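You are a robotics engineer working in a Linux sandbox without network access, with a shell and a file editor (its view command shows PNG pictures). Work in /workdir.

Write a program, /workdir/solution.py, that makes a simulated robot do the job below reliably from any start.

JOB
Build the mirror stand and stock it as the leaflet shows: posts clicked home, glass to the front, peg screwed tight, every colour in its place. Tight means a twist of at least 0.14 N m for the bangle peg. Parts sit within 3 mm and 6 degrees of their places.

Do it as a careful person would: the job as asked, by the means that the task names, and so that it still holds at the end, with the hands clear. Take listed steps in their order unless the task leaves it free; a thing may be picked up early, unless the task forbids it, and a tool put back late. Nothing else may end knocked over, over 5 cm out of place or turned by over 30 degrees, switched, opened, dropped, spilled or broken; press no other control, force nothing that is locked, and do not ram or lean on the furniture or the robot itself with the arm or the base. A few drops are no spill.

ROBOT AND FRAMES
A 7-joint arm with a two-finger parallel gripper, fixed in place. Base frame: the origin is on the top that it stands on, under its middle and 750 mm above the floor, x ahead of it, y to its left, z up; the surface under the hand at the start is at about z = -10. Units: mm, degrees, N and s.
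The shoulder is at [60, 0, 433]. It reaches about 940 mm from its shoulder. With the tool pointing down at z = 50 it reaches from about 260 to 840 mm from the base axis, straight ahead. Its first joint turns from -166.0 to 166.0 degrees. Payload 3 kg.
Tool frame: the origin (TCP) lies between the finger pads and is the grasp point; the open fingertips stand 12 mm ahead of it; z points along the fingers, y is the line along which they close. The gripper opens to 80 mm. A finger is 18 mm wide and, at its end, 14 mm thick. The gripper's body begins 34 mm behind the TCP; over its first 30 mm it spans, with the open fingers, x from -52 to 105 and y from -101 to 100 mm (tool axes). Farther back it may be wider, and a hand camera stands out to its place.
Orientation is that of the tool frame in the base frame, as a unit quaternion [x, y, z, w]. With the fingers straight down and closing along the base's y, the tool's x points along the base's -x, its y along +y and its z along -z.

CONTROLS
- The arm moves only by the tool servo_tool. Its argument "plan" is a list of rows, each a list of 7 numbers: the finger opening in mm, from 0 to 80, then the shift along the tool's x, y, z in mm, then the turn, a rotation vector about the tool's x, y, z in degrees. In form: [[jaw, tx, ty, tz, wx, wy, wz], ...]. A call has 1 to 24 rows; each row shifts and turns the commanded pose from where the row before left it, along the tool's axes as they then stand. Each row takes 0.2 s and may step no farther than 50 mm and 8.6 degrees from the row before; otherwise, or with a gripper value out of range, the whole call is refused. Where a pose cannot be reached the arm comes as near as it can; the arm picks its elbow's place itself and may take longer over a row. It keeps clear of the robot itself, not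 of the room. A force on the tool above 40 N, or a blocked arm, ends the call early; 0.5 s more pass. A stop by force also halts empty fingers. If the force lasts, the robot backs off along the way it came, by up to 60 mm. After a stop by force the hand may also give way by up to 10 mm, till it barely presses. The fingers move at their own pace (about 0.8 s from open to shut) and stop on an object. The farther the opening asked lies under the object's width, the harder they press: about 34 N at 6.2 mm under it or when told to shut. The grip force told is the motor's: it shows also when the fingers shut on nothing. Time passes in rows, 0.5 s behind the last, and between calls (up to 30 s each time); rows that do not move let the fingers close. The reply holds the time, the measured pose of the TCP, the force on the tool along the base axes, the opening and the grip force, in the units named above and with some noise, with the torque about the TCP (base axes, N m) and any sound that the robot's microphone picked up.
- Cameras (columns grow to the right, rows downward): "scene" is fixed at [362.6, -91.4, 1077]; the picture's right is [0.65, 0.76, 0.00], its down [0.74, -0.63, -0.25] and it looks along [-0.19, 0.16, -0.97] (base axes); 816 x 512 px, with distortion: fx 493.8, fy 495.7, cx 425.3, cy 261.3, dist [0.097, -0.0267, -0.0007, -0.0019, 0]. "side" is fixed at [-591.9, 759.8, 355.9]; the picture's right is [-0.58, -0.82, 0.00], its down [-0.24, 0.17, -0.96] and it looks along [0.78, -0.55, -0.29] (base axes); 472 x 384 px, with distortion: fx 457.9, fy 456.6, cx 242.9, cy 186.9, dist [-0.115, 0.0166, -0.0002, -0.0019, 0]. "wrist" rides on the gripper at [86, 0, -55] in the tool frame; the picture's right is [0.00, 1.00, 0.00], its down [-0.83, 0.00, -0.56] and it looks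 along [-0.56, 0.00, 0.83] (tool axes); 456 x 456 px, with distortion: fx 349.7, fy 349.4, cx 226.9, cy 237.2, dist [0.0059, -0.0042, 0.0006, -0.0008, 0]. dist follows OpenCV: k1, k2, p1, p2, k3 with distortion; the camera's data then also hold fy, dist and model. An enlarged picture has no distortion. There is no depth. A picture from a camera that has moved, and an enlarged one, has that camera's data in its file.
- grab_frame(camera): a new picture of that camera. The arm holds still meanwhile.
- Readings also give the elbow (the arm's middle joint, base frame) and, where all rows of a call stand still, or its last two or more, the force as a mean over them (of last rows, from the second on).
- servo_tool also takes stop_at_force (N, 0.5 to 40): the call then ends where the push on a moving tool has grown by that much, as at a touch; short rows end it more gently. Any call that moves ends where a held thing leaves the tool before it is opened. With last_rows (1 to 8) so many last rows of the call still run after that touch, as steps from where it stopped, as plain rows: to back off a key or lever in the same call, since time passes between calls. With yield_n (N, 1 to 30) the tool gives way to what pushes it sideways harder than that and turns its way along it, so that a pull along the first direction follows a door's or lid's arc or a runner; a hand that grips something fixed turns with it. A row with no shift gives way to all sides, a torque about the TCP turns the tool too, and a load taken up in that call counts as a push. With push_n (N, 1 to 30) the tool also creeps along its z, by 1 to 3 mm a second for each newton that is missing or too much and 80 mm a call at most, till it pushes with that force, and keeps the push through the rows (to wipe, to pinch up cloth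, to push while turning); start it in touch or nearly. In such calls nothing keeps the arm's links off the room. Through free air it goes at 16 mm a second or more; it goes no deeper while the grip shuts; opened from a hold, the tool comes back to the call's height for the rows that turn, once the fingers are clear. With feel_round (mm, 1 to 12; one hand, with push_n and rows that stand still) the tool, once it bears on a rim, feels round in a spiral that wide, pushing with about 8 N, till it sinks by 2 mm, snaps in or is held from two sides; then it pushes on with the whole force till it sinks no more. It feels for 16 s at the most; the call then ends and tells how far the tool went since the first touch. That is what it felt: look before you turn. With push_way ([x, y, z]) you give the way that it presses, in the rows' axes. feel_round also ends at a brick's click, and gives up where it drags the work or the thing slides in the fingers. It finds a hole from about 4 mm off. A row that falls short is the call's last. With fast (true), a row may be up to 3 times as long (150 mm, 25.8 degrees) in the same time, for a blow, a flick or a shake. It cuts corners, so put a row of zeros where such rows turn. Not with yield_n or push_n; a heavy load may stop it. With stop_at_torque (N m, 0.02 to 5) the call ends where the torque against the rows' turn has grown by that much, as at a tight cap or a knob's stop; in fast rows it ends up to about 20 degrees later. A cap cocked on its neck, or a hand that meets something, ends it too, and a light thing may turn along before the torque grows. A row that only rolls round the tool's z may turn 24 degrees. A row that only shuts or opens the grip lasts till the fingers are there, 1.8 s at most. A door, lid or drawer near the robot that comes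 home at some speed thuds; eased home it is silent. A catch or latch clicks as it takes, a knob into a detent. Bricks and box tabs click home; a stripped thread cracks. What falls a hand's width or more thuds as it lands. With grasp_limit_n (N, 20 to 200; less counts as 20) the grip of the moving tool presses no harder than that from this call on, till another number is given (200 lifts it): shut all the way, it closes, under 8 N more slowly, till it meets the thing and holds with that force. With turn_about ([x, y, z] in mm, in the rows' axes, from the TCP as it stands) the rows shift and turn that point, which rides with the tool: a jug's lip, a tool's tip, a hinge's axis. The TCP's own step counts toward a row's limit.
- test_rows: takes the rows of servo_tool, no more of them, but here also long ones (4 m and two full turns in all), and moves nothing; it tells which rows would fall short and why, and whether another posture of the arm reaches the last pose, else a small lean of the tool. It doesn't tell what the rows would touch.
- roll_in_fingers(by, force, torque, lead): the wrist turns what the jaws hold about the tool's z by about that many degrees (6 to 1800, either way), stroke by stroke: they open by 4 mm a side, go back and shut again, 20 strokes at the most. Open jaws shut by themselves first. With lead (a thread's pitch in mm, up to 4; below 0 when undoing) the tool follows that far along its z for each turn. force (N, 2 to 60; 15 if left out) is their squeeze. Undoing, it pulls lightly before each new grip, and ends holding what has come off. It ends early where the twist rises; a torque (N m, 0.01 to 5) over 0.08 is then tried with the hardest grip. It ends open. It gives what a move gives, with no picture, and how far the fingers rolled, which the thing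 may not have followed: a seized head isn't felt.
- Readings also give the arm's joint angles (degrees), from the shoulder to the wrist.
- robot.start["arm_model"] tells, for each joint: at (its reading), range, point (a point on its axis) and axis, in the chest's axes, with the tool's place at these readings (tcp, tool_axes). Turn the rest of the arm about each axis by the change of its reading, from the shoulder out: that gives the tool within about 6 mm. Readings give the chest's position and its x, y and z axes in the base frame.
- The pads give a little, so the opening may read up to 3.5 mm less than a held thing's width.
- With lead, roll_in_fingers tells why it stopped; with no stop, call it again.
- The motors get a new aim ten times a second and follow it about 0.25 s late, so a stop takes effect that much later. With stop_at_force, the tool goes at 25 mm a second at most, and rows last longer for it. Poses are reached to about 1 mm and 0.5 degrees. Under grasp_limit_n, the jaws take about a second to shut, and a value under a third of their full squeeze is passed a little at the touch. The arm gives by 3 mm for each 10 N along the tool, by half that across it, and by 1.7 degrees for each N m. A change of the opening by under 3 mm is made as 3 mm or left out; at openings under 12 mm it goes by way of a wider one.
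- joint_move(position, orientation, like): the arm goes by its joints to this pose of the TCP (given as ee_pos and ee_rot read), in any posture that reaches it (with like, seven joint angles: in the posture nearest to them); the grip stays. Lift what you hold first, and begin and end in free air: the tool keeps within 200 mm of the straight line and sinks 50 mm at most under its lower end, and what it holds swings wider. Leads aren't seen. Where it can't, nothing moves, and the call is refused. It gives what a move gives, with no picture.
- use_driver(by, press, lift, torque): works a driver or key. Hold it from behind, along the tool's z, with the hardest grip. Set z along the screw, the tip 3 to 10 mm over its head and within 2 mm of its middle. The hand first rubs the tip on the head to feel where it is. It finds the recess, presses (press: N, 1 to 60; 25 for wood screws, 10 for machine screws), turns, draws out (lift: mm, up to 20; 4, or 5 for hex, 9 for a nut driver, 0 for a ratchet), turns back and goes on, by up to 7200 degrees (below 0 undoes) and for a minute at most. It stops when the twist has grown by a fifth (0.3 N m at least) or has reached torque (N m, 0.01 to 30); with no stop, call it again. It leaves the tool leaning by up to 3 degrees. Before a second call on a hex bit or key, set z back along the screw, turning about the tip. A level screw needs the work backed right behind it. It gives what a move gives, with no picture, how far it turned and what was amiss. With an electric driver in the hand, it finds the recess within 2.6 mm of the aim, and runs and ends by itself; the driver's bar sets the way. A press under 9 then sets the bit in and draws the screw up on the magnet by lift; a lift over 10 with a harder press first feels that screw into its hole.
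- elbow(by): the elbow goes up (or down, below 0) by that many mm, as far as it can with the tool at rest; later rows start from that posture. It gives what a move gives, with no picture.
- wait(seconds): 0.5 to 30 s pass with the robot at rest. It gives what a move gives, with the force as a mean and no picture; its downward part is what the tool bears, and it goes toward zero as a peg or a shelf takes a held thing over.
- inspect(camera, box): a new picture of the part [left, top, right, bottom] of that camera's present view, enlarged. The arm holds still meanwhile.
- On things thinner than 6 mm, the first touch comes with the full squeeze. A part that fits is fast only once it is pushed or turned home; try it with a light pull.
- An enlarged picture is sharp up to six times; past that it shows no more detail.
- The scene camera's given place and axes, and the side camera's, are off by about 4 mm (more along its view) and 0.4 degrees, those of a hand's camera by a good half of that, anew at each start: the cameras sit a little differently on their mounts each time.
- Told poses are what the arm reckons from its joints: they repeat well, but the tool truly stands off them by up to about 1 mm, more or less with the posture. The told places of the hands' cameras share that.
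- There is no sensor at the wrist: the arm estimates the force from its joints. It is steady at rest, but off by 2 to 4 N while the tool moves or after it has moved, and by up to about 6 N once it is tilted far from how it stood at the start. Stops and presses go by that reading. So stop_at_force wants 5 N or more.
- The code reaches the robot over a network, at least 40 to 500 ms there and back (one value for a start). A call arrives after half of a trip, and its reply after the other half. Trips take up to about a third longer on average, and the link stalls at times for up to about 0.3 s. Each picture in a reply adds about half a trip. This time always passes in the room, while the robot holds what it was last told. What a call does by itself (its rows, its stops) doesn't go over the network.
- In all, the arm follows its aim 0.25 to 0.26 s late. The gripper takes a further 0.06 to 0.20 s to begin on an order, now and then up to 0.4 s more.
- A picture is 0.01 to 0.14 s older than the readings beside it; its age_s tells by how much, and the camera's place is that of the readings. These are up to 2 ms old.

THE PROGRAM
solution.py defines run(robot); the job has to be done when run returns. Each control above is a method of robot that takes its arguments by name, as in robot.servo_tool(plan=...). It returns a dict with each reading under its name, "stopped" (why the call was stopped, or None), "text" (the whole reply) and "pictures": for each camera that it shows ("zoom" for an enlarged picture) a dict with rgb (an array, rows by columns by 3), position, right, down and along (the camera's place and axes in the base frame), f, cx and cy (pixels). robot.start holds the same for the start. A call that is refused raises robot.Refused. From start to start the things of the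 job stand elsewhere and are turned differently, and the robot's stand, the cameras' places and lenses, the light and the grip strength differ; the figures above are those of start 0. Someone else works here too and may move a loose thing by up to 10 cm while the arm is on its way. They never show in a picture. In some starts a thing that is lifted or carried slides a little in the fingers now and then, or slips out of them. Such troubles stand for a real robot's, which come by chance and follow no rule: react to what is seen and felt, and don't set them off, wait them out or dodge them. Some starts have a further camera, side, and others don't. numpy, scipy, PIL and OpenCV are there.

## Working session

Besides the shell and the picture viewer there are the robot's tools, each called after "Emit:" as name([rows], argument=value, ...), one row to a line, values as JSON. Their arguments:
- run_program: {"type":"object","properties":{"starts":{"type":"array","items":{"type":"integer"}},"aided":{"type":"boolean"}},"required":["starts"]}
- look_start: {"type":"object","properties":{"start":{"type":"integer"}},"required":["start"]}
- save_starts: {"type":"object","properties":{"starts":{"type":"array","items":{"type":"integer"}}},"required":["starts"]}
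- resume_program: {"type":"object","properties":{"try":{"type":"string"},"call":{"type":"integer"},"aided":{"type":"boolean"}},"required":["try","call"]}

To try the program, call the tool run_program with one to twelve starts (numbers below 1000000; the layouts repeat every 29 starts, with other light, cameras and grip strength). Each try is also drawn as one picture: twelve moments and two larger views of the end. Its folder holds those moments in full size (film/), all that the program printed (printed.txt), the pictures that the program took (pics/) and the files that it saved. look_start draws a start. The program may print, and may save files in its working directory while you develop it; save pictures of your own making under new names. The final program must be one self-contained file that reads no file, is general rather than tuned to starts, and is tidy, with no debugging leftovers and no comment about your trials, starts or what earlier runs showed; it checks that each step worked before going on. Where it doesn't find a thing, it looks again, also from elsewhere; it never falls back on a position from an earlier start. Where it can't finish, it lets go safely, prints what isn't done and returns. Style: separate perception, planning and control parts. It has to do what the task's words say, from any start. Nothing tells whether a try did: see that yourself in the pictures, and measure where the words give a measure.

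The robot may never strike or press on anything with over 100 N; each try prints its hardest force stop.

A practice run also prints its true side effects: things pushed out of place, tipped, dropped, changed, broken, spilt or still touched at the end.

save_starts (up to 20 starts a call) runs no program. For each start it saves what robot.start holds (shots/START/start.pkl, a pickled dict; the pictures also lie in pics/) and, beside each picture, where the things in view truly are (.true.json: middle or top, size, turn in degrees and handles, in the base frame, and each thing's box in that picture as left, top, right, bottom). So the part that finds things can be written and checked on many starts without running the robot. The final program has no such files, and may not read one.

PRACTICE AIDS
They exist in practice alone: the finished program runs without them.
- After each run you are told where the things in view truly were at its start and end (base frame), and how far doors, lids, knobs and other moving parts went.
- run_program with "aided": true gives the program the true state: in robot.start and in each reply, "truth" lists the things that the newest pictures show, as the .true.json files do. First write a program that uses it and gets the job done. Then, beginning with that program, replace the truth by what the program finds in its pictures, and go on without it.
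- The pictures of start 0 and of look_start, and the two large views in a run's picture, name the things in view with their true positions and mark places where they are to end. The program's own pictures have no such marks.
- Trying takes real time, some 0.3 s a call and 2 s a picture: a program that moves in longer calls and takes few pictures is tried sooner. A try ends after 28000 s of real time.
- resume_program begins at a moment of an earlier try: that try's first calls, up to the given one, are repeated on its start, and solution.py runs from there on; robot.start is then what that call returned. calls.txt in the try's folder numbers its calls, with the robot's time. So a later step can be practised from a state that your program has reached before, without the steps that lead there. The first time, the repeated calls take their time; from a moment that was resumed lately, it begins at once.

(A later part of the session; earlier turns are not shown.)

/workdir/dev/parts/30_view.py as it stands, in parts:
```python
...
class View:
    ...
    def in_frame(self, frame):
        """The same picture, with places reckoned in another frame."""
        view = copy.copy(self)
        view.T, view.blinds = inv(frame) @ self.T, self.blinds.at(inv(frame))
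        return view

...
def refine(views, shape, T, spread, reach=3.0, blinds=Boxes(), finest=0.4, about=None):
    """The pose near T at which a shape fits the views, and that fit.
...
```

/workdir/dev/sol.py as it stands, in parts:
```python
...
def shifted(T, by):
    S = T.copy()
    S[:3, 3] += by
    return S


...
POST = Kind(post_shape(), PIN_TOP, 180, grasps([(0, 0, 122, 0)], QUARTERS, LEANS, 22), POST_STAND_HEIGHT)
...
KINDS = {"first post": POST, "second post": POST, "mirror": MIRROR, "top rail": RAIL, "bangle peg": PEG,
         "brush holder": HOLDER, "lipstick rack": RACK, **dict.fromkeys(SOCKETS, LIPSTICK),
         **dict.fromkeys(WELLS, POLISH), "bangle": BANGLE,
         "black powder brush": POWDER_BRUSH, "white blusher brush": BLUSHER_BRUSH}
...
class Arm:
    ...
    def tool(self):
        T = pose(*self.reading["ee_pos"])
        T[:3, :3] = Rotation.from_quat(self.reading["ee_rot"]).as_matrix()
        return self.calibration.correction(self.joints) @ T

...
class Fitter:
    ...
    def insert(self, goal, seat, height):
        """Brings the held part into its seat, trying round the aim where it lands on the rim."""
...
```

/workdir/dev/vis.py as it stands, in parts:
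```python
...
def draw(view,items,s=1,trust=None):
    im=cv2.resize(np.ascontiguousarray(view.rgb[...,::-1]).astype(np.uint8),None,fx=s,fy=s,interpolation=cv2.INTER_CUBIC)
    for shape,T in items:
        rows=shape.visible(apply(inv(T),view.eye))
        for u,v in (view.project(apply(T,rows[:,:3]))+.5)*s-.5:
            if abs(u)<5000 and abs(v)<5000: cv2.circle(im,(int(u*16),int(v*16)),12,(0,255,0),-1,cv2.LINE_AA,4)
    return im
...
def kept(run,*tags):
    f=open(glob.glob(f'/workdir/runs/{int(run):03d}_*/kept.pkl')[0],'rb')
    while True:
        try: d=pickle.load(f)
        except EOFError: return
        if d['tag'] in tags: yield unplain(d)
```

```bash
cd /workdir && cat dev/parts/62_eyes.py dev/parts/64_hand.py dev/parts/70_job.py dev/dev.py dev/vis.py dev/build.py dev/p.sh dev/cfg.json
```

```text
class Scout:
    """Moves the arm about in free air and keeps the world up to date with what the cameras show."""

    def __init__(self, arm, world):
        self.arm, self.world = arm, world
        self.load = Boxes()  # what the hand holds, in the tool's frame
        self.views = []

    def travel(self, q):
        hand = PALM + finger_boxes(max(self.arm.jaw, self.arm.width))
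        path = plan_path(self.world, self.arm.joints, q, hand + self.load)
        if path is None:
            keep('nopath', world=self.world, a=self.arm.joints, b=q, load=hand + self.load)
            raise Setback("there is no free way for the arm")
        self.arm.follow(path)

    def look_round(self, points, distance, count, margin, slant=25.0, ignore=()):
        """Pictures of some points from several sides."""
        views = []
        for _ in range(count):
            q = plan_view(self.world, self.arm.joints, points, distance, [v.T for v in views], slant, self.load, ignore)
            if q is not None:
                self.travel(q)
                views.append(self.arm.look(points, margin))
        if not views:
            raise Setback("there is no place to look from")
        return views

    def find_layout(self):
        """Finds board and trays in the scene camera, with the arm held up to one side and the other."""
        arm, world = self.arm, self.world
        arm.move(raised(arm.tool, max(0.0, 400 - arm.tool[2, 3])))
        table = TableMap()
        side = np.sign(arm.tool[1, 3]) or 1
        for k, heading in enumerate((95, -95, 0, -45, 45)):
            arm.take_posture(np.array([side * heading, -25, 0, 140, 0, 65, 0.0]))
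            table.add(arm.overview())
            if k:
                (world.board, world.parts_tray, world.stock_tray), shown = table.layout()
                world.leaflet = world.board @ LEAFLET_PLACE
                if shown > 0.45:
                    return
        raise Setback("the board and the trays are not to be seen")

    def measure_board(self):
        """Finds the board exactly, and calibrates the arm and its camera on it."""
        arm, world = self.arm, self.world
        points = apply(world.board, [(x, y, 0) for x in (-170, 0, 170) for y in (-75, 0, 75)])
        for distance in (300, 360):
            views = self.look_round(points, distance, 6, 25)
            fingers = [arm.look(apply(arm.tool, [(0, side * 45, 2)]), 24) for side in (-1, 1)]
            for view in fingers:
                view.blinds = Boxes()
            keep('calibration', views=views, fingers=fingers, board=world.board)
            calibration, world.board = calibrate(views, fingers, world.board)
            if calibration is not None:
                break
        else:
            raise Setback("the board does not show clearly")
        arm.calibration = calibration
        for view in views:
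            calibration.place(view)
        log('board', world.board[:3, 3], yaw_of(world.board))
        world.leaflet = world.board @ LEAFLET_PLACE
        for tray in (world.parts_tray, world.stock_tray):
            tray[2, 3] = world.table + TRAY_FLOOR
        return views

    def measure_tray(self, tray, shape):
        points = apply(tray, [(x, y, 30) for x in (-110, 0, 110) for y in (-130, 0, 130)])
        views = self.look_round(points, 400, 3, 150, 20)
        self.views += views
        guess = sweep(views, shape, spun(tray, np.arange(-12, 13, 1.5)), 66, 6)[0][1]
        tray, fit = refine(views, shape, guess, (5, 5, 0, 0, 0, 2), 8, finest=0.8)
        log('tray', fit.score, tray[:3, 3], yaw_of(tray))
        return tray

    def survey(self):
        world = self.world
        self.find_layout()
        self.views = self.measure_board()
        world.stock_tray = self.measure_tray(world.stock_tray, STOCK_TRAY)
        world.parts_tray = self.measure_tray(world.parts_tray, PARTS_TRAY)
        self.find_parts()

    def check(self, part, spread=(2, 2, 0.5, 0.2, 0.2, 2), reach=5.0):
        """Looks at a part from where the hand is; gives its pose, or None if it is not there."""
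        view = self.arm.look(part.kind.shape.boxes.at(part.T).corners())
        blinds = self.world.obstacles(part).grown(-0.5)
        T, fit = refine([view], part.kind.shape, part.T, spread, reach, blinds)
        log('check', part.name, fit.score, fit.share, fit.x)
        keep('check', view=view, name=part.name, T=T, T0=part.T, blinds=blinds)
        return T if fit.score > 0.35 else None


class Fitter:
    """Takes parts and fits them into their seats."""

    def __init__(self, arm, world, scout):
        self.arm, self.world, self.scout = arm, world, scout
        self.part = self.held = None  # the part in the hand and its pose in the tool's frame

    def hold(self, part, held):
        self.part, self.held = part, held
        self.scout.load = Boxes() if part is None else part.kind.shape.boxes.at(held)

    def travel_to(self, tool, station):
        q = solve_joints(tool[None], station.q)[0]
        if np.isnan(q).any():
            raise Setback("the arm does not reach there")
        self.scout.travel(q)

    def check_grip(self, width):
        if self.arm.width < width - 4.5:
            name = self.part.name
            self.hold(None, None)
            raise Setback(f"the {name} is not in the hand")

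    def pick(self, part, take):
        arm = self.arm
        arm.jaw = take.opening
        self.travel_to(take.clear, take)
        planned, part.T = part.T, self.scout.check(part)
        if part.T is None:
            raise Setback(f"the {part.name} is not where it was")
        goal = part.kind.aligned(part.T, planned) @ take.grasp.T
        if max(np.divide(apart(goal, take.tool), (3, 4))) > 1:
            raise Setback(f"the {part.name} has shifted")
        way = unit(take.clear[:3, 3] - take.tool[:3, 3])
        blocked = any(arm.move(shifted(goal, way * d), stop_at_force=9) for d in (30, 18, 6, 0))
        log('at grasp', blocked, (inv(goal) @ arm.tool)[:3, 3], rotvec(inv(goal) @ arm.tool))
        if blocked and apart(arm.tool, goal)[0] > 2:
            arm.move(take.clear)
            part.T = None
            raise Setback(f"the fingers met something on their way to the {part.name}")
        arm.set_jaw(0)
        log('grip', arm.width, take.grasp.width, arm.reading['grip_force'], arm.force)
        if not -4.5 < arm.width - take.grasp.width < 3:
            arm.set_jaw(take.opening)
            arm.move(take.clear)
            part.T = None
            raise Setback(f"the fingers did not close on the {part.name}")
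        miss = inv(arm.tool) @ goal
        self.hold(part, twist([miss[0, 3], 0, miss[2, 3], 0, rotvec(miss)[1], 0]) @ inv(take.grasp.T))
        rise, part.T = present_seat(part, part.T).entry + HOVER, None
        arm.move(raised(arm.tool, rise), step=10)
        self.check_grip(take.grasp.width)

    def look_at_held(self):
        kind = self.part.kind
        view = self.arm.look(kind.shape.boxes.at(self.arm.tool @ self.held).corners(), 14)
        held, score = fit_in_hand(view, kind, self.held)
        D = held @ inv(self.held)
        log('held', score, D[:3, 3], rotvec(D))
        keep('held', view=view, name=self.part.name, T=held, T0=self.held)
        self.hold(self.part, held)

    def look_at_seat(self, seat):
        """The seat's pose as it shows from here."""
        world = self.world
        if norm(seat.T[:3, 3] - world.seat(self.part).T[:3, 3]) > 1:
            return seat.T
        foot = self.part.kind.shape.boxes.corners() * (1, 1, 0) + UP * seat.entry
        view = self.arm.look(apply(seat.T, foot), 45)
        shape = world.assembly()
        loose = [p for p in world.parts.values() if p.placed and p.kind not in (POST, RACK, HOLDER)]
        blinds = sum((p.kind.shape.boxes.at(p.T) for p in loose), self.scout.load.at(self.arm.tool)).grown(1.0)
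        board, fit = refine([view], shape, world.board, (0.6, 0.6, 0.3, 0, 0, 0.1), 2.5, blinds, about=seat.T[:3, 3])
        log('seat', fit.score, len(fit.trust), fit.x)
        keep('seat', view=view, name=self.part.name, T=board, T0=world.board, blinds=blinds, shape=shape)
        return board @ inv(world.board) @ seat.T

    def lower(self, goal, entry, height):
        """Lowers the tool onto its goal, set right on the way; gives how far above the goal it ends."""
        arm = self.arm
        for above in (entry + 6, entry + 3):
            if arm.tool[2, 3] > goal[2, 3] + above + 1:
                arm.move(raised(goal, above), stop_at_force=10)
        log('above', arm.tool[:3, 3] - goal[:3, 3], rotvec(arm.tool @ inv(goal)), arm.force)
        stopped = arm.move(raised(goal, max(height, entry - 6)), step=1.2, stop_at_force=6)
        log('enter', stopped, arm.tool[:3, 3] - goal[:3, 3], arm.force)
        if not stopped and height < entry - 6:
            if height < entry - 14:
                stopped = arm.move(raised(goal, height + 5), step=4, stop_at_force=10)
            stopped = stopped or arm.move(raised(goal, height), step=1.2, stop_at_force=6)
            log('down', stopped, arm.tool[:3, 3] - goal[:3, 3], arm.force)
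        return arm.tool[2, 3] - goal[2, 3]

    def insert(self, goal, seat, height):
        """Brings the held part into its seat, trying round the aim where it lands on the rim."""
        ring = [pose(yaw=a)[:3, 0] * r for r in (1.2, 2.4) for a in (0, 180, 60, 240, 120, 300)]
        for offset in [np.zeros(3)] + ring:
            aim = shifted(goal, offset)
            if self.lower(aim, seat.entry, height) < max(height + 1.5, seat.entry - 4):
                return
            self.arm.move(raised(aim, seat.entry + 5), step=5)
        raise Setback(f"the {self.part.name} does not go into its place")

    def press(self, force):
        self.arm.move(raised(self.arm.tool, -5 - 0.35 * force), step=0.8, stop_at_force=max(5.0, force - max(0, self.arm.force[2])))

    def put(self, give, seat):
        arm, part = self.arm, self.part
        self.travel_to(raised(give.tool, seat.entry + HOVER - give.height), give)
        self.check_grip(give.grasp.width)
        self.look_at_held()
        target = part.kind.aligned(self.look_at_seat(seat), arm.tool @ self.held)
        goal = target @ inv(self.held)
        if part.kind is PEG and seat.entry:
            self.screw(goal)
        else:
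            self.insert(goal, seat, give.height)
            if seat.press:
                self.press(seat.press)
                log('pressed', arm.tool[:3, 3] - goal[:3, 3], arm.force, arm.sounds)
            if arm.force[2] > 4:
                arm.move(raised(arm.tool, 0.25 * arm.force[2]))
                log('eased', arm.tool[:3, 3] - goal[:3, 3], arm.force)
            arm.set_jaw(give.opening)
        self.hold(None, None)
        part.T = target
        arm.move(shifted(arm.tool, give.clear[:3, 3] - give.tool[:3, 3]), step=12)
        part.T = self.scout.check(part, (1, 1, 3, 1.5, 1.5, 1.5))

    def screw(self, goal):
        raise Setback('no screwing yet')


# ======================================================================= the job


class Job:
    def __init__(self, robot):
        self.arm, self.world = Arm(robot), World()
        self.scout = Scout(self.arm, self.world)
        self.fitter = Fitter(self.arm, self.world, self.scout)

    def next_move(self, parts):
        """Of a step's open parts, the first that is easy to move, else the least hard."""
        plans = []
        for part in parts:
            if part.T is None:
                self.scout.search(part)
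            options = [g for g in part.kind.grasps if part.kind is not PEG or g.lean < 1]
            plans.append((*plan_move(self.world, part, self.world.seat(part), options), part))
            if plans[-1][0] < DETOUR + 1:
                break
        return min(plans, key=lambda plan: plan[0])[1:]

    def work_on(self, parts):
        take, give, seat, part = self.next_move(parts)
        if take is None:
            raise Setback(f"there is no way to move the {part.name}")
        log('==', part.name, take.cost, give.cost, 'lean', take.grasp.lean, take.grasp.T[:3, 3], 'h', give.height, take.q, give.q)
        self.fitter.pick(part, take)
        self.fitter.put(give, seat)
        if part.T is not None:
            off, angle = part.kind.misfit(part.T, self.world.seat(part).T)
            part.placed = off < 2.5 and angle < 5
            log('placed', part.name, part.placed, off, angle)

    def do_step(self, names):
        for _ in range(4 + 3 * len(names)):
            parts = [self.world.parts[name] for name in names if not self.world.parts[name].placed]
            if not parts:
                return
            mark(self)
            try:
                self.work_on(parts)
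            except Setback as setback:
                print("Setback:", setback)
                self.recover()
        raise Setback("a step does not work out")

    def recover(self):
        if self.fitter.part is not None:
            raise Setback("holding")

    def do(self):
        if self.world.board is None:
            self.scout.survey()
        for names in STEPS:
            self.do_step(names)
# ---- dev only
import pickle,time,os,sys,json
np.set_printoptions(precision=2,suppress=True,linewidth=200)
CFG=json.load(open('/workdir/dev/cfg.json'))
KEPT=[];STATE={'n':0,'truth':[]};T0=time.time()
def log(*a): print(f"[{STATE['n']}]",*[round(float(x),2) if isinstance(x,(float,np.floating)) else x for x in a])
def plain(o):
    if isinstance(o,View): return dict(_v=1,told=o.told,tool=o.tool,joints=o.joints,T=o.T,f=o.f,centre=o.centre,png=cv2.imencode('.png',o.rgb.astype(np.uint8))[1],blinds=plain(o.blinds))
    if isinstance(o,Boxes): return dict(_b=1,T=o.T,half=o.half)
    if isinstance(o,Shape): return dict(_s=1,rows=o.edges.rows,boxes=plain(o.boxes))
    if isinstance(o,World): return dict(_w=1,f={k:v for k,v in o.__dict__.items() if k!='parts'},p={n:{k:v for k,v in p.__dict__.items() if k!='kind'} for n,p in o.parts.items()})
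    if isinstance(o,(list,tuple)): return [plain(x) for x in o]
    return copy.deepcopy(o)
def keep(tag,**k):
    with open('kept.pkl','ab') as f: pickle.dump(dict(tag=tag,n=STATE['n'],truth=STATE['truth'],**{a:plain(b) for a,b in k.items()}),f)
def mark(job):
    log('MARK',round(time.time()-T0),'s');keep('mark',world=job.world,mount=job.arm.calibration.__dict__,jaw=job.arm.jaw)
_call=Arm.call
def call(self,control,**k):
    STATE['n']+=1
    try: r=_call(self,control,**k)
    except Setback: STATE['n']-=1;raise
    if r.get('truth'): STATE['truth']=r['truth']
    extra={a:b for a,b in r.items() if 'joints allow' not in a and 'times; it' not in a and a not in ('stopped','text','clock','ee_pos','ee_rot','force','mean force','torque','grip_width','grip_force','joint angles','elbow','truth','pictures','chest position','chest axes')}
    if extra or (r['stopped'] and 'as much as' not in r['stopped']): log('  <',control,r['stopped'],extra)
    return r
Arm.call=call
def truth_pose(t,kind):
    c=t['centre'];lying=t['tilt']>30
    if not lying: return pose(*c,t['yaw'])@pose(z=-kind.height/2)
    y=t['yaw']-(90 if 'brush' in t['name'] else 0)
    return pose(*c,y)@turn(y=t['tilt'])@pose(z=-kind.height/2)
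if CFG.get('aided'):
    def find_parts(self,only=None):
        W=self.world
        if only is None: keep('survey',views=self.views,world=W)
        self.arm.overview();tr=list(STATE['truth'])
        tr+=[t for t in SEEN.values() if not any(t['name']==u['name'] for u in tr)]
        keep('truth',all=tr)
        for t in tr:
            n=t['name']
            if 'post' in n:
                if norm(apply(inv(W.board),t['centre'])[:2])<130: continue
                n='first post' if apply(inv(W.parts_tray),t['centre'])[0]>-30 else 'second post'
            p=W.parts[n]
            if only in (None,p):
                p.T=truth_pose(t,p.kind)
                for z in (0,6,14):
                    if t['tilt']<2 and abs(p.T[2,3]-W.table-z)<2.9: log(n,'dz',p.T[2,3]-W.table-z);p.T[2,3]=W.table+z
    SEEN={}
    _look=Arm.look
    def look(self,*a):
        v=_look(self,*a);SEEN.update({(t['name'],str(t['centre']) if 'post' in t['name'] else ''):t for t in STATE['truth']});return v
    Arm.look=look
    Scout.find_parts=find_parts;Scout.search=find_parts
if 'run' in globals(): _run=run
else: _run=lambda robot: Job(robot).do()
_init=Job.__init__
def init(self,robot):
    _init(self,robot);STATE['job']=self
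    if CFG.get('resume'):
        path,n=CFG['resume'];STATE['n']=n
        f=open(f'/workdir/runs/{path}/kept.pkl','rb')
        while True:
            d=pickle.load(f)
            if d['tag']=='mark' and d['n']==n: break
        self.world.__dict__.update(d['world']['f'])
        for k,v in d['world']['p'].items(): self.world.parts[k].__dict__.update(v)
        self.arm.calibration.__dict__,self.arm.jaw=d['mount'],d['jaw']
        import glob
        self.arm.lenses={c:json.load(open(f'/workdir/runs/{CFG.get("first",path)}/pics/000_{c}.json'))|{'rgb':cv2.imread(f'/workdir/runs/{CFG.get("first",path)}/pics/000_{c}.png')} for c in ('wrist','scene')}
        Scout.survey=lambda self:None
Job.__init__=init
def run(robot):
    try: _run(robot)
    except Setback as e: print('ENDED',e)
    job=STATE['job'];mark(job)
    if job.world.board is not None: np.save('board.npy',job.world.board)
    print(' '*2600);print('open:',[n for n,p in job.world.parts.items() if not p.placed],round(time.time()-T0),'s')
from sol import *
from mont import mont
import pickle,json,glob
def load_pic(path):
    d=json.load(open(path[:-4]+'.json'));d['rgb']=cv2.imread(path)[...,::-1];return d
def draw(view,items,s=1,trust=None):
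    im=cv2.resize(np.ascontiguousarray(view.rgb[...,::-1]).astype(np.uint8),None,fx=s,fy=s,interpolation=cv2.INTER_CUBIC)
    for shape,T in items:
        rows=shape.visible(apply(inv(T),view.eye))
        for u,v in (view.project(apply(T,rows[:,:3]))+.5)*s-.5:
            if abs(u)<5000 and abs(v)<5000: cv2.circle(im,(int(u*16),int(v*16)),12,(0,255,0),-1,cv2.LINE_AA,4)
    return im
def ortho(view,T,x0,x1,y0,y1,res,grid=10):
    xs=np.arange(x0,x1,res);ys=np.arange(y1,y0,-res);X,Y=np.meshgrid(xs,ys)
    im=sample(view.rgb,view.project(apply(T,np.dstack([X,Y,0*X]))))[...,::-1]
    im=np.ascontiguousarray(255*(im/255)**.75).astype(np.uint8)
    if grid:
      o=im.copy()
      for g in np.arange(np.ceil(x0/grid)*grid,x1,grid):
        u=int(round((g-x0)/res));cv2.line(o,(u,0),(u,9999),(0,255,0),1)
      for g in np.arange(np.ceil(y0/grid)*grid,y1,grid):
        u=int(round((y1-g)/res));cv2.line(o,(0,u),(9999,u),(0,255,0),1)
      im=cv2.addWeighted(im,.75,o,.25,0)
      for g in np.arange(np.ceil(x0/grid)*grid,x1,grid): cv2.putText(im,'%g'%g,(int((g-x0)/res)+1,10),0,.33,(0,255,255))
      for g in np.arange(np.ceil(y0/grid)*grid,y1,grid): cv2.putText(im,'%g'%g,(0,int((y1-g)/res)-1),0,.33,(0,255,255))
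    return im
def revive(d,mount=None):
    v=View.__new__(View);v.__dict__.update(d);v.blinds=Boxes();v._edge_maps={}
    if mount is not None: v.T=v.told@mount
    return v
def unplain(o):
    if isinstance(o,list): return [unplain(x) for x in o]
    if not isinstance(o,dict): return o
    if '_b' in o: return Boxes(o['T'],o['half'])
    if '_s' in o: return Shape(Edges(o['rows']),unplain(o['boxes']))
    if '_v' in o:
        t=o['told'];v=View(dict(right=t[:3,0],down=t[:3,1],along=t[:3,2],position=t[:3,3],f=o['f'],cx=o['centre'][0],cy=o['centre'][1],rgb=cv2.imdecode(o['png'],1)))
        v.T=o['T'];v.tool=o.get('tool');v.joints=o.get('joints');v.blinds=unplain(o['blinds']);return v
    if '_w' in o:
        W=World();W.__dict__.update(o['f'])
        for k,v in o['p'].items(): W.parts[k].__dict__.update(v)
        return W
    return {k:unplain(v) for k,v in o.items()}
def kept(run,*tags):
    f=open(glob.glob(f'/workdir/runs/{int(run):03d}_*/kept.pkl')[0],'rb')
    while True:
        try: d=pickle.load(f)
        except EOFError: return
        if d['tag'] in tags: yield unplain(d)
import glob,sys
src=''.join(open(f).read() for f in sorted(glob.glob('/workdir/dev/parts/*.py')))
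open('/workdir/dev/sol.py','w').write(src+'\nnp.set_printoptions(precision=2,suppress=True,linewidth=200)\nVERBOSE=[1]\ndef log(*a):\n    if VERBOSE: print(*[round(float(x),2) if isinstance(x,(float,np.floating)) else x for x in a])\ndef keep(*a,**k): pass\n')
if len(sys.argv)>1:
    extra='' if sys.argv[1]=='final' else '\n\n'+''.join(open('/workdir/dev/'+a).read() for a in sys.argv[1:])
    open('/workdir/solution.py','w').write(src+extra)
d=$(ls -d /workdir/runs/${1}* | tail -1); echo $d; sed 's/  */ /g' $d/printed.txt | grep -v '^ *$' | cut -c1-${2:-200}
{"aided":1}
```

```bash
cd /workdir && sh dev/p.sh 011 170 | grep -v '  *<' | head -70; cat > /tmp/a.py <<'E'
import sys;sys.path.insert(0,'/workdir/dev')
from vis import *
ims=[]
for d in kept(11,'check','held','seat'):
    sh=d['shape'] if d['tag']=='seat' else KINDS[d['name']].shape
    im=draw(d['view'],[(sh,d['T'])],1)
    cv2.putText(im,f"{d['tag']} {d['n']}",(5,15),0,.5,(0,255,255))
    ims.append(im)
while len(ims)%4: ims.append(ims[0]*0)
cv2.imwrite('/tmp/a.png',np.vstack([np.hstack(ims[i:i+4]) for i in range(0,len(ims),4)]))
E
python3 /tmp/a.py; cat dev/mont.py
```

```text
/workdir/runs/011_start16
[26] board view 0.87
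[26] board view 0.85
[26] board view 0.87
[26] board view 0.9
[26] board view 0.85
[26] board view 0.85
[26] finger view 0.91
[26] finger view 0.94
[26] calibration [ 2.08 -0.77 -1.19 0.06 0.6 0.1 0. 0.06 0.28 -0.06 -0.27 0.18 -0.03 -13.77 5.46 1.74 -0.6 ] 0.31
[26] board [319.49 4.12 17.74] -86.6
[34] tray 0.66 [ 314.58 -312.24 2.74] -86.57
[45] tray 0.77 [251.96 341.31 2.74] -89.37
[46] mirror dz 0.26
[46] top rail dz 0.26
[46] bangle dz 0.26
[46] lipstick rack dz 0.26
[46] brush holder dz -0.24
[46] red lipstick dz 0.26
[46] pink lipstick dz 0.26
[46] orange lipstick dz 0.26
[46] purple lipstick dz 0.26
[46] teal nail polish dz 0.26
[46] yellow nail polish dz 0.26
[46] black powder brush dz -0.24
[46] white blusher brush dz -0.24
[46] second post dz 0.26
[46] first post dz 0.26
[46] bangle peg dz 0.26
[46] MARK 71 s
[46] == first post 0.07 0.3 lean 0.0 [ 0. 0. 125.] h 0.0 [ 61.86 18.28 0. 155.34 0. 6.38 -28.14] [ -14.13 13.6 0. 165.71 0. 0.68 -107.53]
[49] check first post 0.86 0.88 [-1.56 1.08 -0.09 0.01 0.07 0.18]
[53] at grasp False [0.08 0.11 0.63] [-0.41 0.36 0.27]
[54] grip 21.4 22 41.3 [-1.75 -0.65 0.09]
[58] held 0.87 [-0.28 -0.14 0.48] [-0.22 -0.28 -0.09]
[59] seat 0.92 62 [-0.12 -0.01 0.04 0. 0. -0.03]
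[61] above [ 0.64 0.09 14.46] [-0.14 0.08 0.22] [-4.5 -1. 1.2]
[62] enter False [-0.48 -0.09 5.96] [-2.9 -1.1 1.2]
[63] down True [ 0.34 -0.13 1.75] [-2.2 -1.9 0.8]
[64] pressed [ 0.15 -0.51 0.45] [-3.6 -1.9 4.6] heard: snap
[65] eased [ 0.64 -0.22 0.55] [-3.2 -2.6 -5.3]
[68] check first post 0.85 0.96 [ 0.68 0.1 0.28 -0.54 0.04 0.47]
[68] placed first post True 0.65 0.7
[68] MARK 104 s
[68] == second post 0.2 0.18 lean 7.0 [ 0. 0.37 124.98] h 0.0 [ 59.14 22.71 5.91 143.59 13.74 17.27 51.41] [ 16.16 12.64 1.64 162.93 7.04 11.3 7.4 ]
[70] check second post 0.58 0.88 [3.06 1.12 0.53 0.02 0.12 0.28]
Setback: the second post has shifted
[70] MARK 108 s
[70] == second post 0.2 0.18 lean 7.0 [ 0. 0.37 124.98] h 0.0 [ 58.9 22.82 5.81 143.13 13.75 17.74 50.81] [ 16.16 12.64 1.64 162.93 7.04 11.3 7.4 ]
[72] check second post 0.57 0.89 [-0.16 -0.06 0.32 0.21 0.12 0.34]
[76] at grasp False [-0.33 -0.09 0.05] [-0. -0.19 -0.16]
[77] grip 22.0 22 40.6 [-2.29 0.11 0.95]
[81] held 0.75 [ 0.96 -0.21 0.71] [-0.14 0.27 -0.09]
[82] seat 0.81 35 [-0.07 0.11 -0.11 -0. 0. -0.01]
[84] above [-0.24 -0.17 14.73] [-0.17 -0.05 0.04] [-2.1 -1.6 2.1]
[85] enter True [ 0.15 0.15 13.23] [-2.7 -1.4 1.4]
[87] above [ 0.26 0.24 15.43] [-0.17 -0.05 0.04] [-5. -0.1 0.2]
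[88] enter True [-0.05 0.15 13.03] [-3.9 -0.6 0.7]
[90] above [-0.04 0.24 15.04] [ 0.02 0.41 -0.43] [-2.8 -0.7 0.3]
[91] enter True [ 0.55 0.45 13.24] [-2.7 0.9 -0.1]
[93] above [-0.05 -0.01 15.73] [-0.17 -0.05 0.16] [-3.1 -0.3 1.8]
[94] enter True [ 0.04 0.12 12.93] [-2.5 -1.4 5. ]
[96] above [ 0.26 0.07 14.33] [-0.16 -0.05 0.16] [-3. -0.2 0.5]
[97] enter True [ 0.26 -0.11 13.03] [-3.2 -0.1 1.7]
[99] above [-0.45 0.32 14.43] [ 0.19 -0.27 0.14] [-2.1 -0.8 1. ]
[100] enter True [-0.05 0.04 13.24] [-2.4 -0.4 2.2]
[102] above [-0.14 -0.2 14.93] [ 0.18 -0.04 0.02] [-2.7 -0.3 1.2]
[103] enter True [ 0.16 -0.09 13.13] [-3.1 0.3 2.1]
[105] above [ 0.26 -0.36 14.83] [-0.42 0.17 -0.06] [-3. -1.4 0.5]
[106] enter True [ 0.45 -0.34 12.93] [-4.5 -2.4 10.6]
import sys,cv2,numpy as np
def mont(ims,cols,out,scale=1,labels=None):
    ims=[cv2.resize(i,None,fx=scale,fy=scale,interpolation=cv2.INTER_AREA if scale<1 else cv2.INTER_CUBIC) for i in ims]
    h=max(i.shape[0] for i in ims);w=max(i.shape[1] for i in ims)
    rows=(len(ims)+cols-1)//cols
    M=np.zeros((rows*h,cols*w,3),np.uint8)
    for k,i in enumerate(ims):
        if i.ndim==2: i=np.dstack([i]*3)
        M[k//cols*h:k//cols*h+i.shape[0],k%cols*w:k%cols*w+i.shape[1]]=i
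        if labels: cv2.putText(M,str(labels[k]),(k%cols*w+3,k//cols*h+15),0,0.5,(0,255,255),1)
    cv2.imwrite(out,M)
if __name__=='__main__':
    out,cols,scale=sys.argv[1],int(sys.argv[2]),float(sys.argv[3])
    mont([cv2.imread(f) for f in sys.argv[4:]],cols,out,scale,[f[-24:] for f in sys.argv[4:]])
```

View /tmp/a.png

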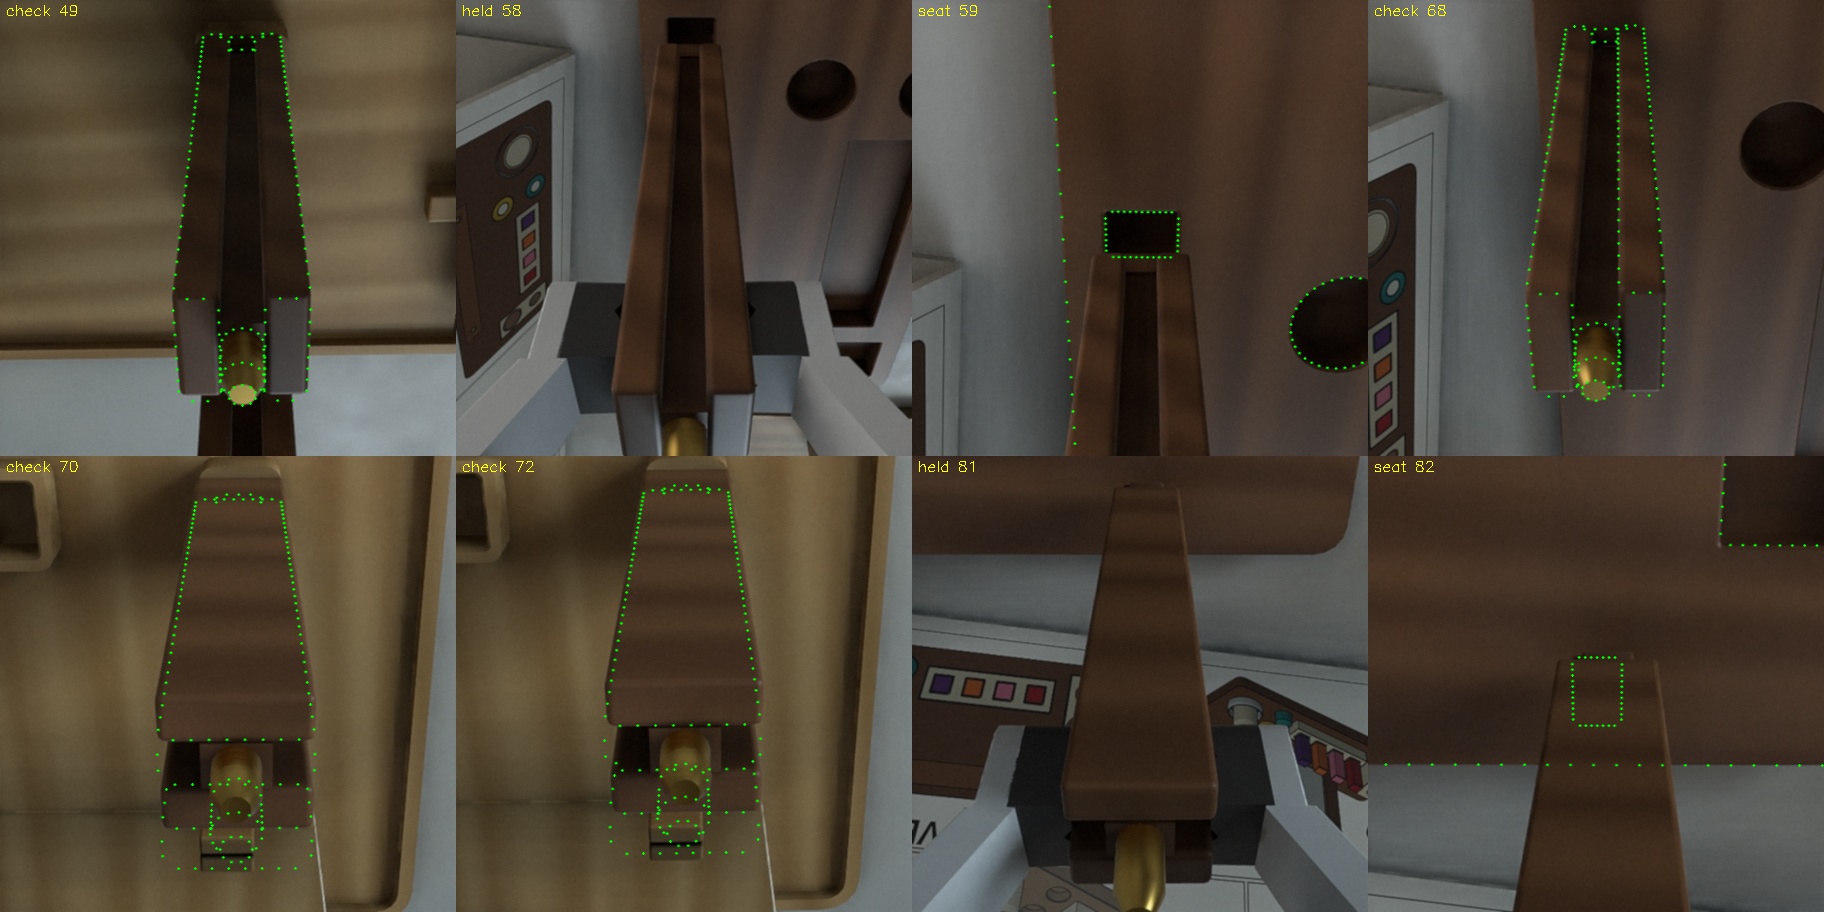

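```bash
cd /workdir && cat > /tmp/a.py <<'E'
import sys;sys.path.insert(0,'/workdir/dev')
from vis import *
ims=[]
for d in kept(11,'check','held'):
    v=d['view'];sh=POST.shape
    if d['n']==70:
        print([t for t in d['truth'] if 'post' in t['name']])
        for dx in range(-6,7,2):
            T,f=refine([v],sh,shifted(d['T0'],(dx,0,0)),(2,2,.5,.2,.2,2),3,d['blinds']);print(dx,round(f.score,2),T[:3,3]-d['T0'][:3,3],f.x)
            if dx==-2: ims.append(draw(v,[(sh,T)],2))
    if d['n']==81:
        ims.append(draw(v,[(sh,v.tool@d['T'])],2))
        for dx in range(-6,7,2):
            T,f=refine([v.in_frame(v.tool)],sh,shifted(d['T0'],(dx,0,0)),(2,.3,.5,.2,1,.2),3,about=(0,0,0));print(dx,round(f.score,2),T[:3,3]-d['T0'][:3,3],f.x)
cv2.imwrite('/tmp/a.png',np.hstack(ims))
E
python3 /tmp/a.py
```

```text
[{'name': 'grooved post', 'centre': [244.0, 404.0, 77.0], 'size': [22.0, 22.0, 148.0], 'yaw': -90.0, 'tilt': 0, 'foot_top_z': [3.0, 151.0]}, {'name': 'grooved post', 'centre': [380.0, -83.0, 81.0], 'size': [22.0, 22.0, 148.0], 'yaw': -87.0, 'tilt': 0, 'foot_top_z': [7.0, 155.0]}]
-6 0.82 [-2.33  1.18 -0.58] [ 3.22  1.13 -0.58  0.03 -0.26  0.69]
-4 0.82 [-2.32  1.19 -0.6 ] [ 1.26  1.13 -0.6   0.03 -0.24  0.68]
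-2 0.82 [-2.32  1.19 -0.64] [-0.71  1.13 -0.64  0.03 -0.23  0.71]
0 0.6 [0.1  1.01 0.44] [0.33 0.95 0.44 0.04 0.13 0.92]
2 0.59 [2.97 1.13 0.51] [1.16 1.08 0.51 0.02 0.11 0.51]
4 0.55 [ 3.85  0.81 -0.1 ] [-0.19  0.62 -0.1   0.11 -0.02  0.63]
6 0.54 [ 3.91  0.77 -0.1 ] [-2.16  0.53 -0.1   0.14 -0.04  1.02]
-6 0.5 [-3.64  0.59 -0.03] [ 0.82  0.03 -0.27 -0.26  0.71 -0.01]
-4 0.5 [-3.64  0.56 -0.17] [-0.96  0.02 -0.36 -0.25  0.61 -0.01]
-2 0.73 [0.08 0.01 0.25] [ 3.21 -0.21  0.4  -0.1  -0.52 -0.02]
0 0.75 [ 2.1  -0.46  0.11] [ 2.05 -0.26  0.1   0.09  0.02 -0.01]
2 0.74 [ 2.17 -0.46 -0.09] [ 0.37 -0.28 -0.07  0.08 -0.09 -0.02]
4 0.76 [ 4.84 -0.36 -0.02] [-0.97 -0.22 -0.15  0.06  0.83 -0.01]
6 0.77 [ 4.89 -0.34 -0.11] [-2.85 -0.25 -0.21  0.04  0.8  -0.03]
```

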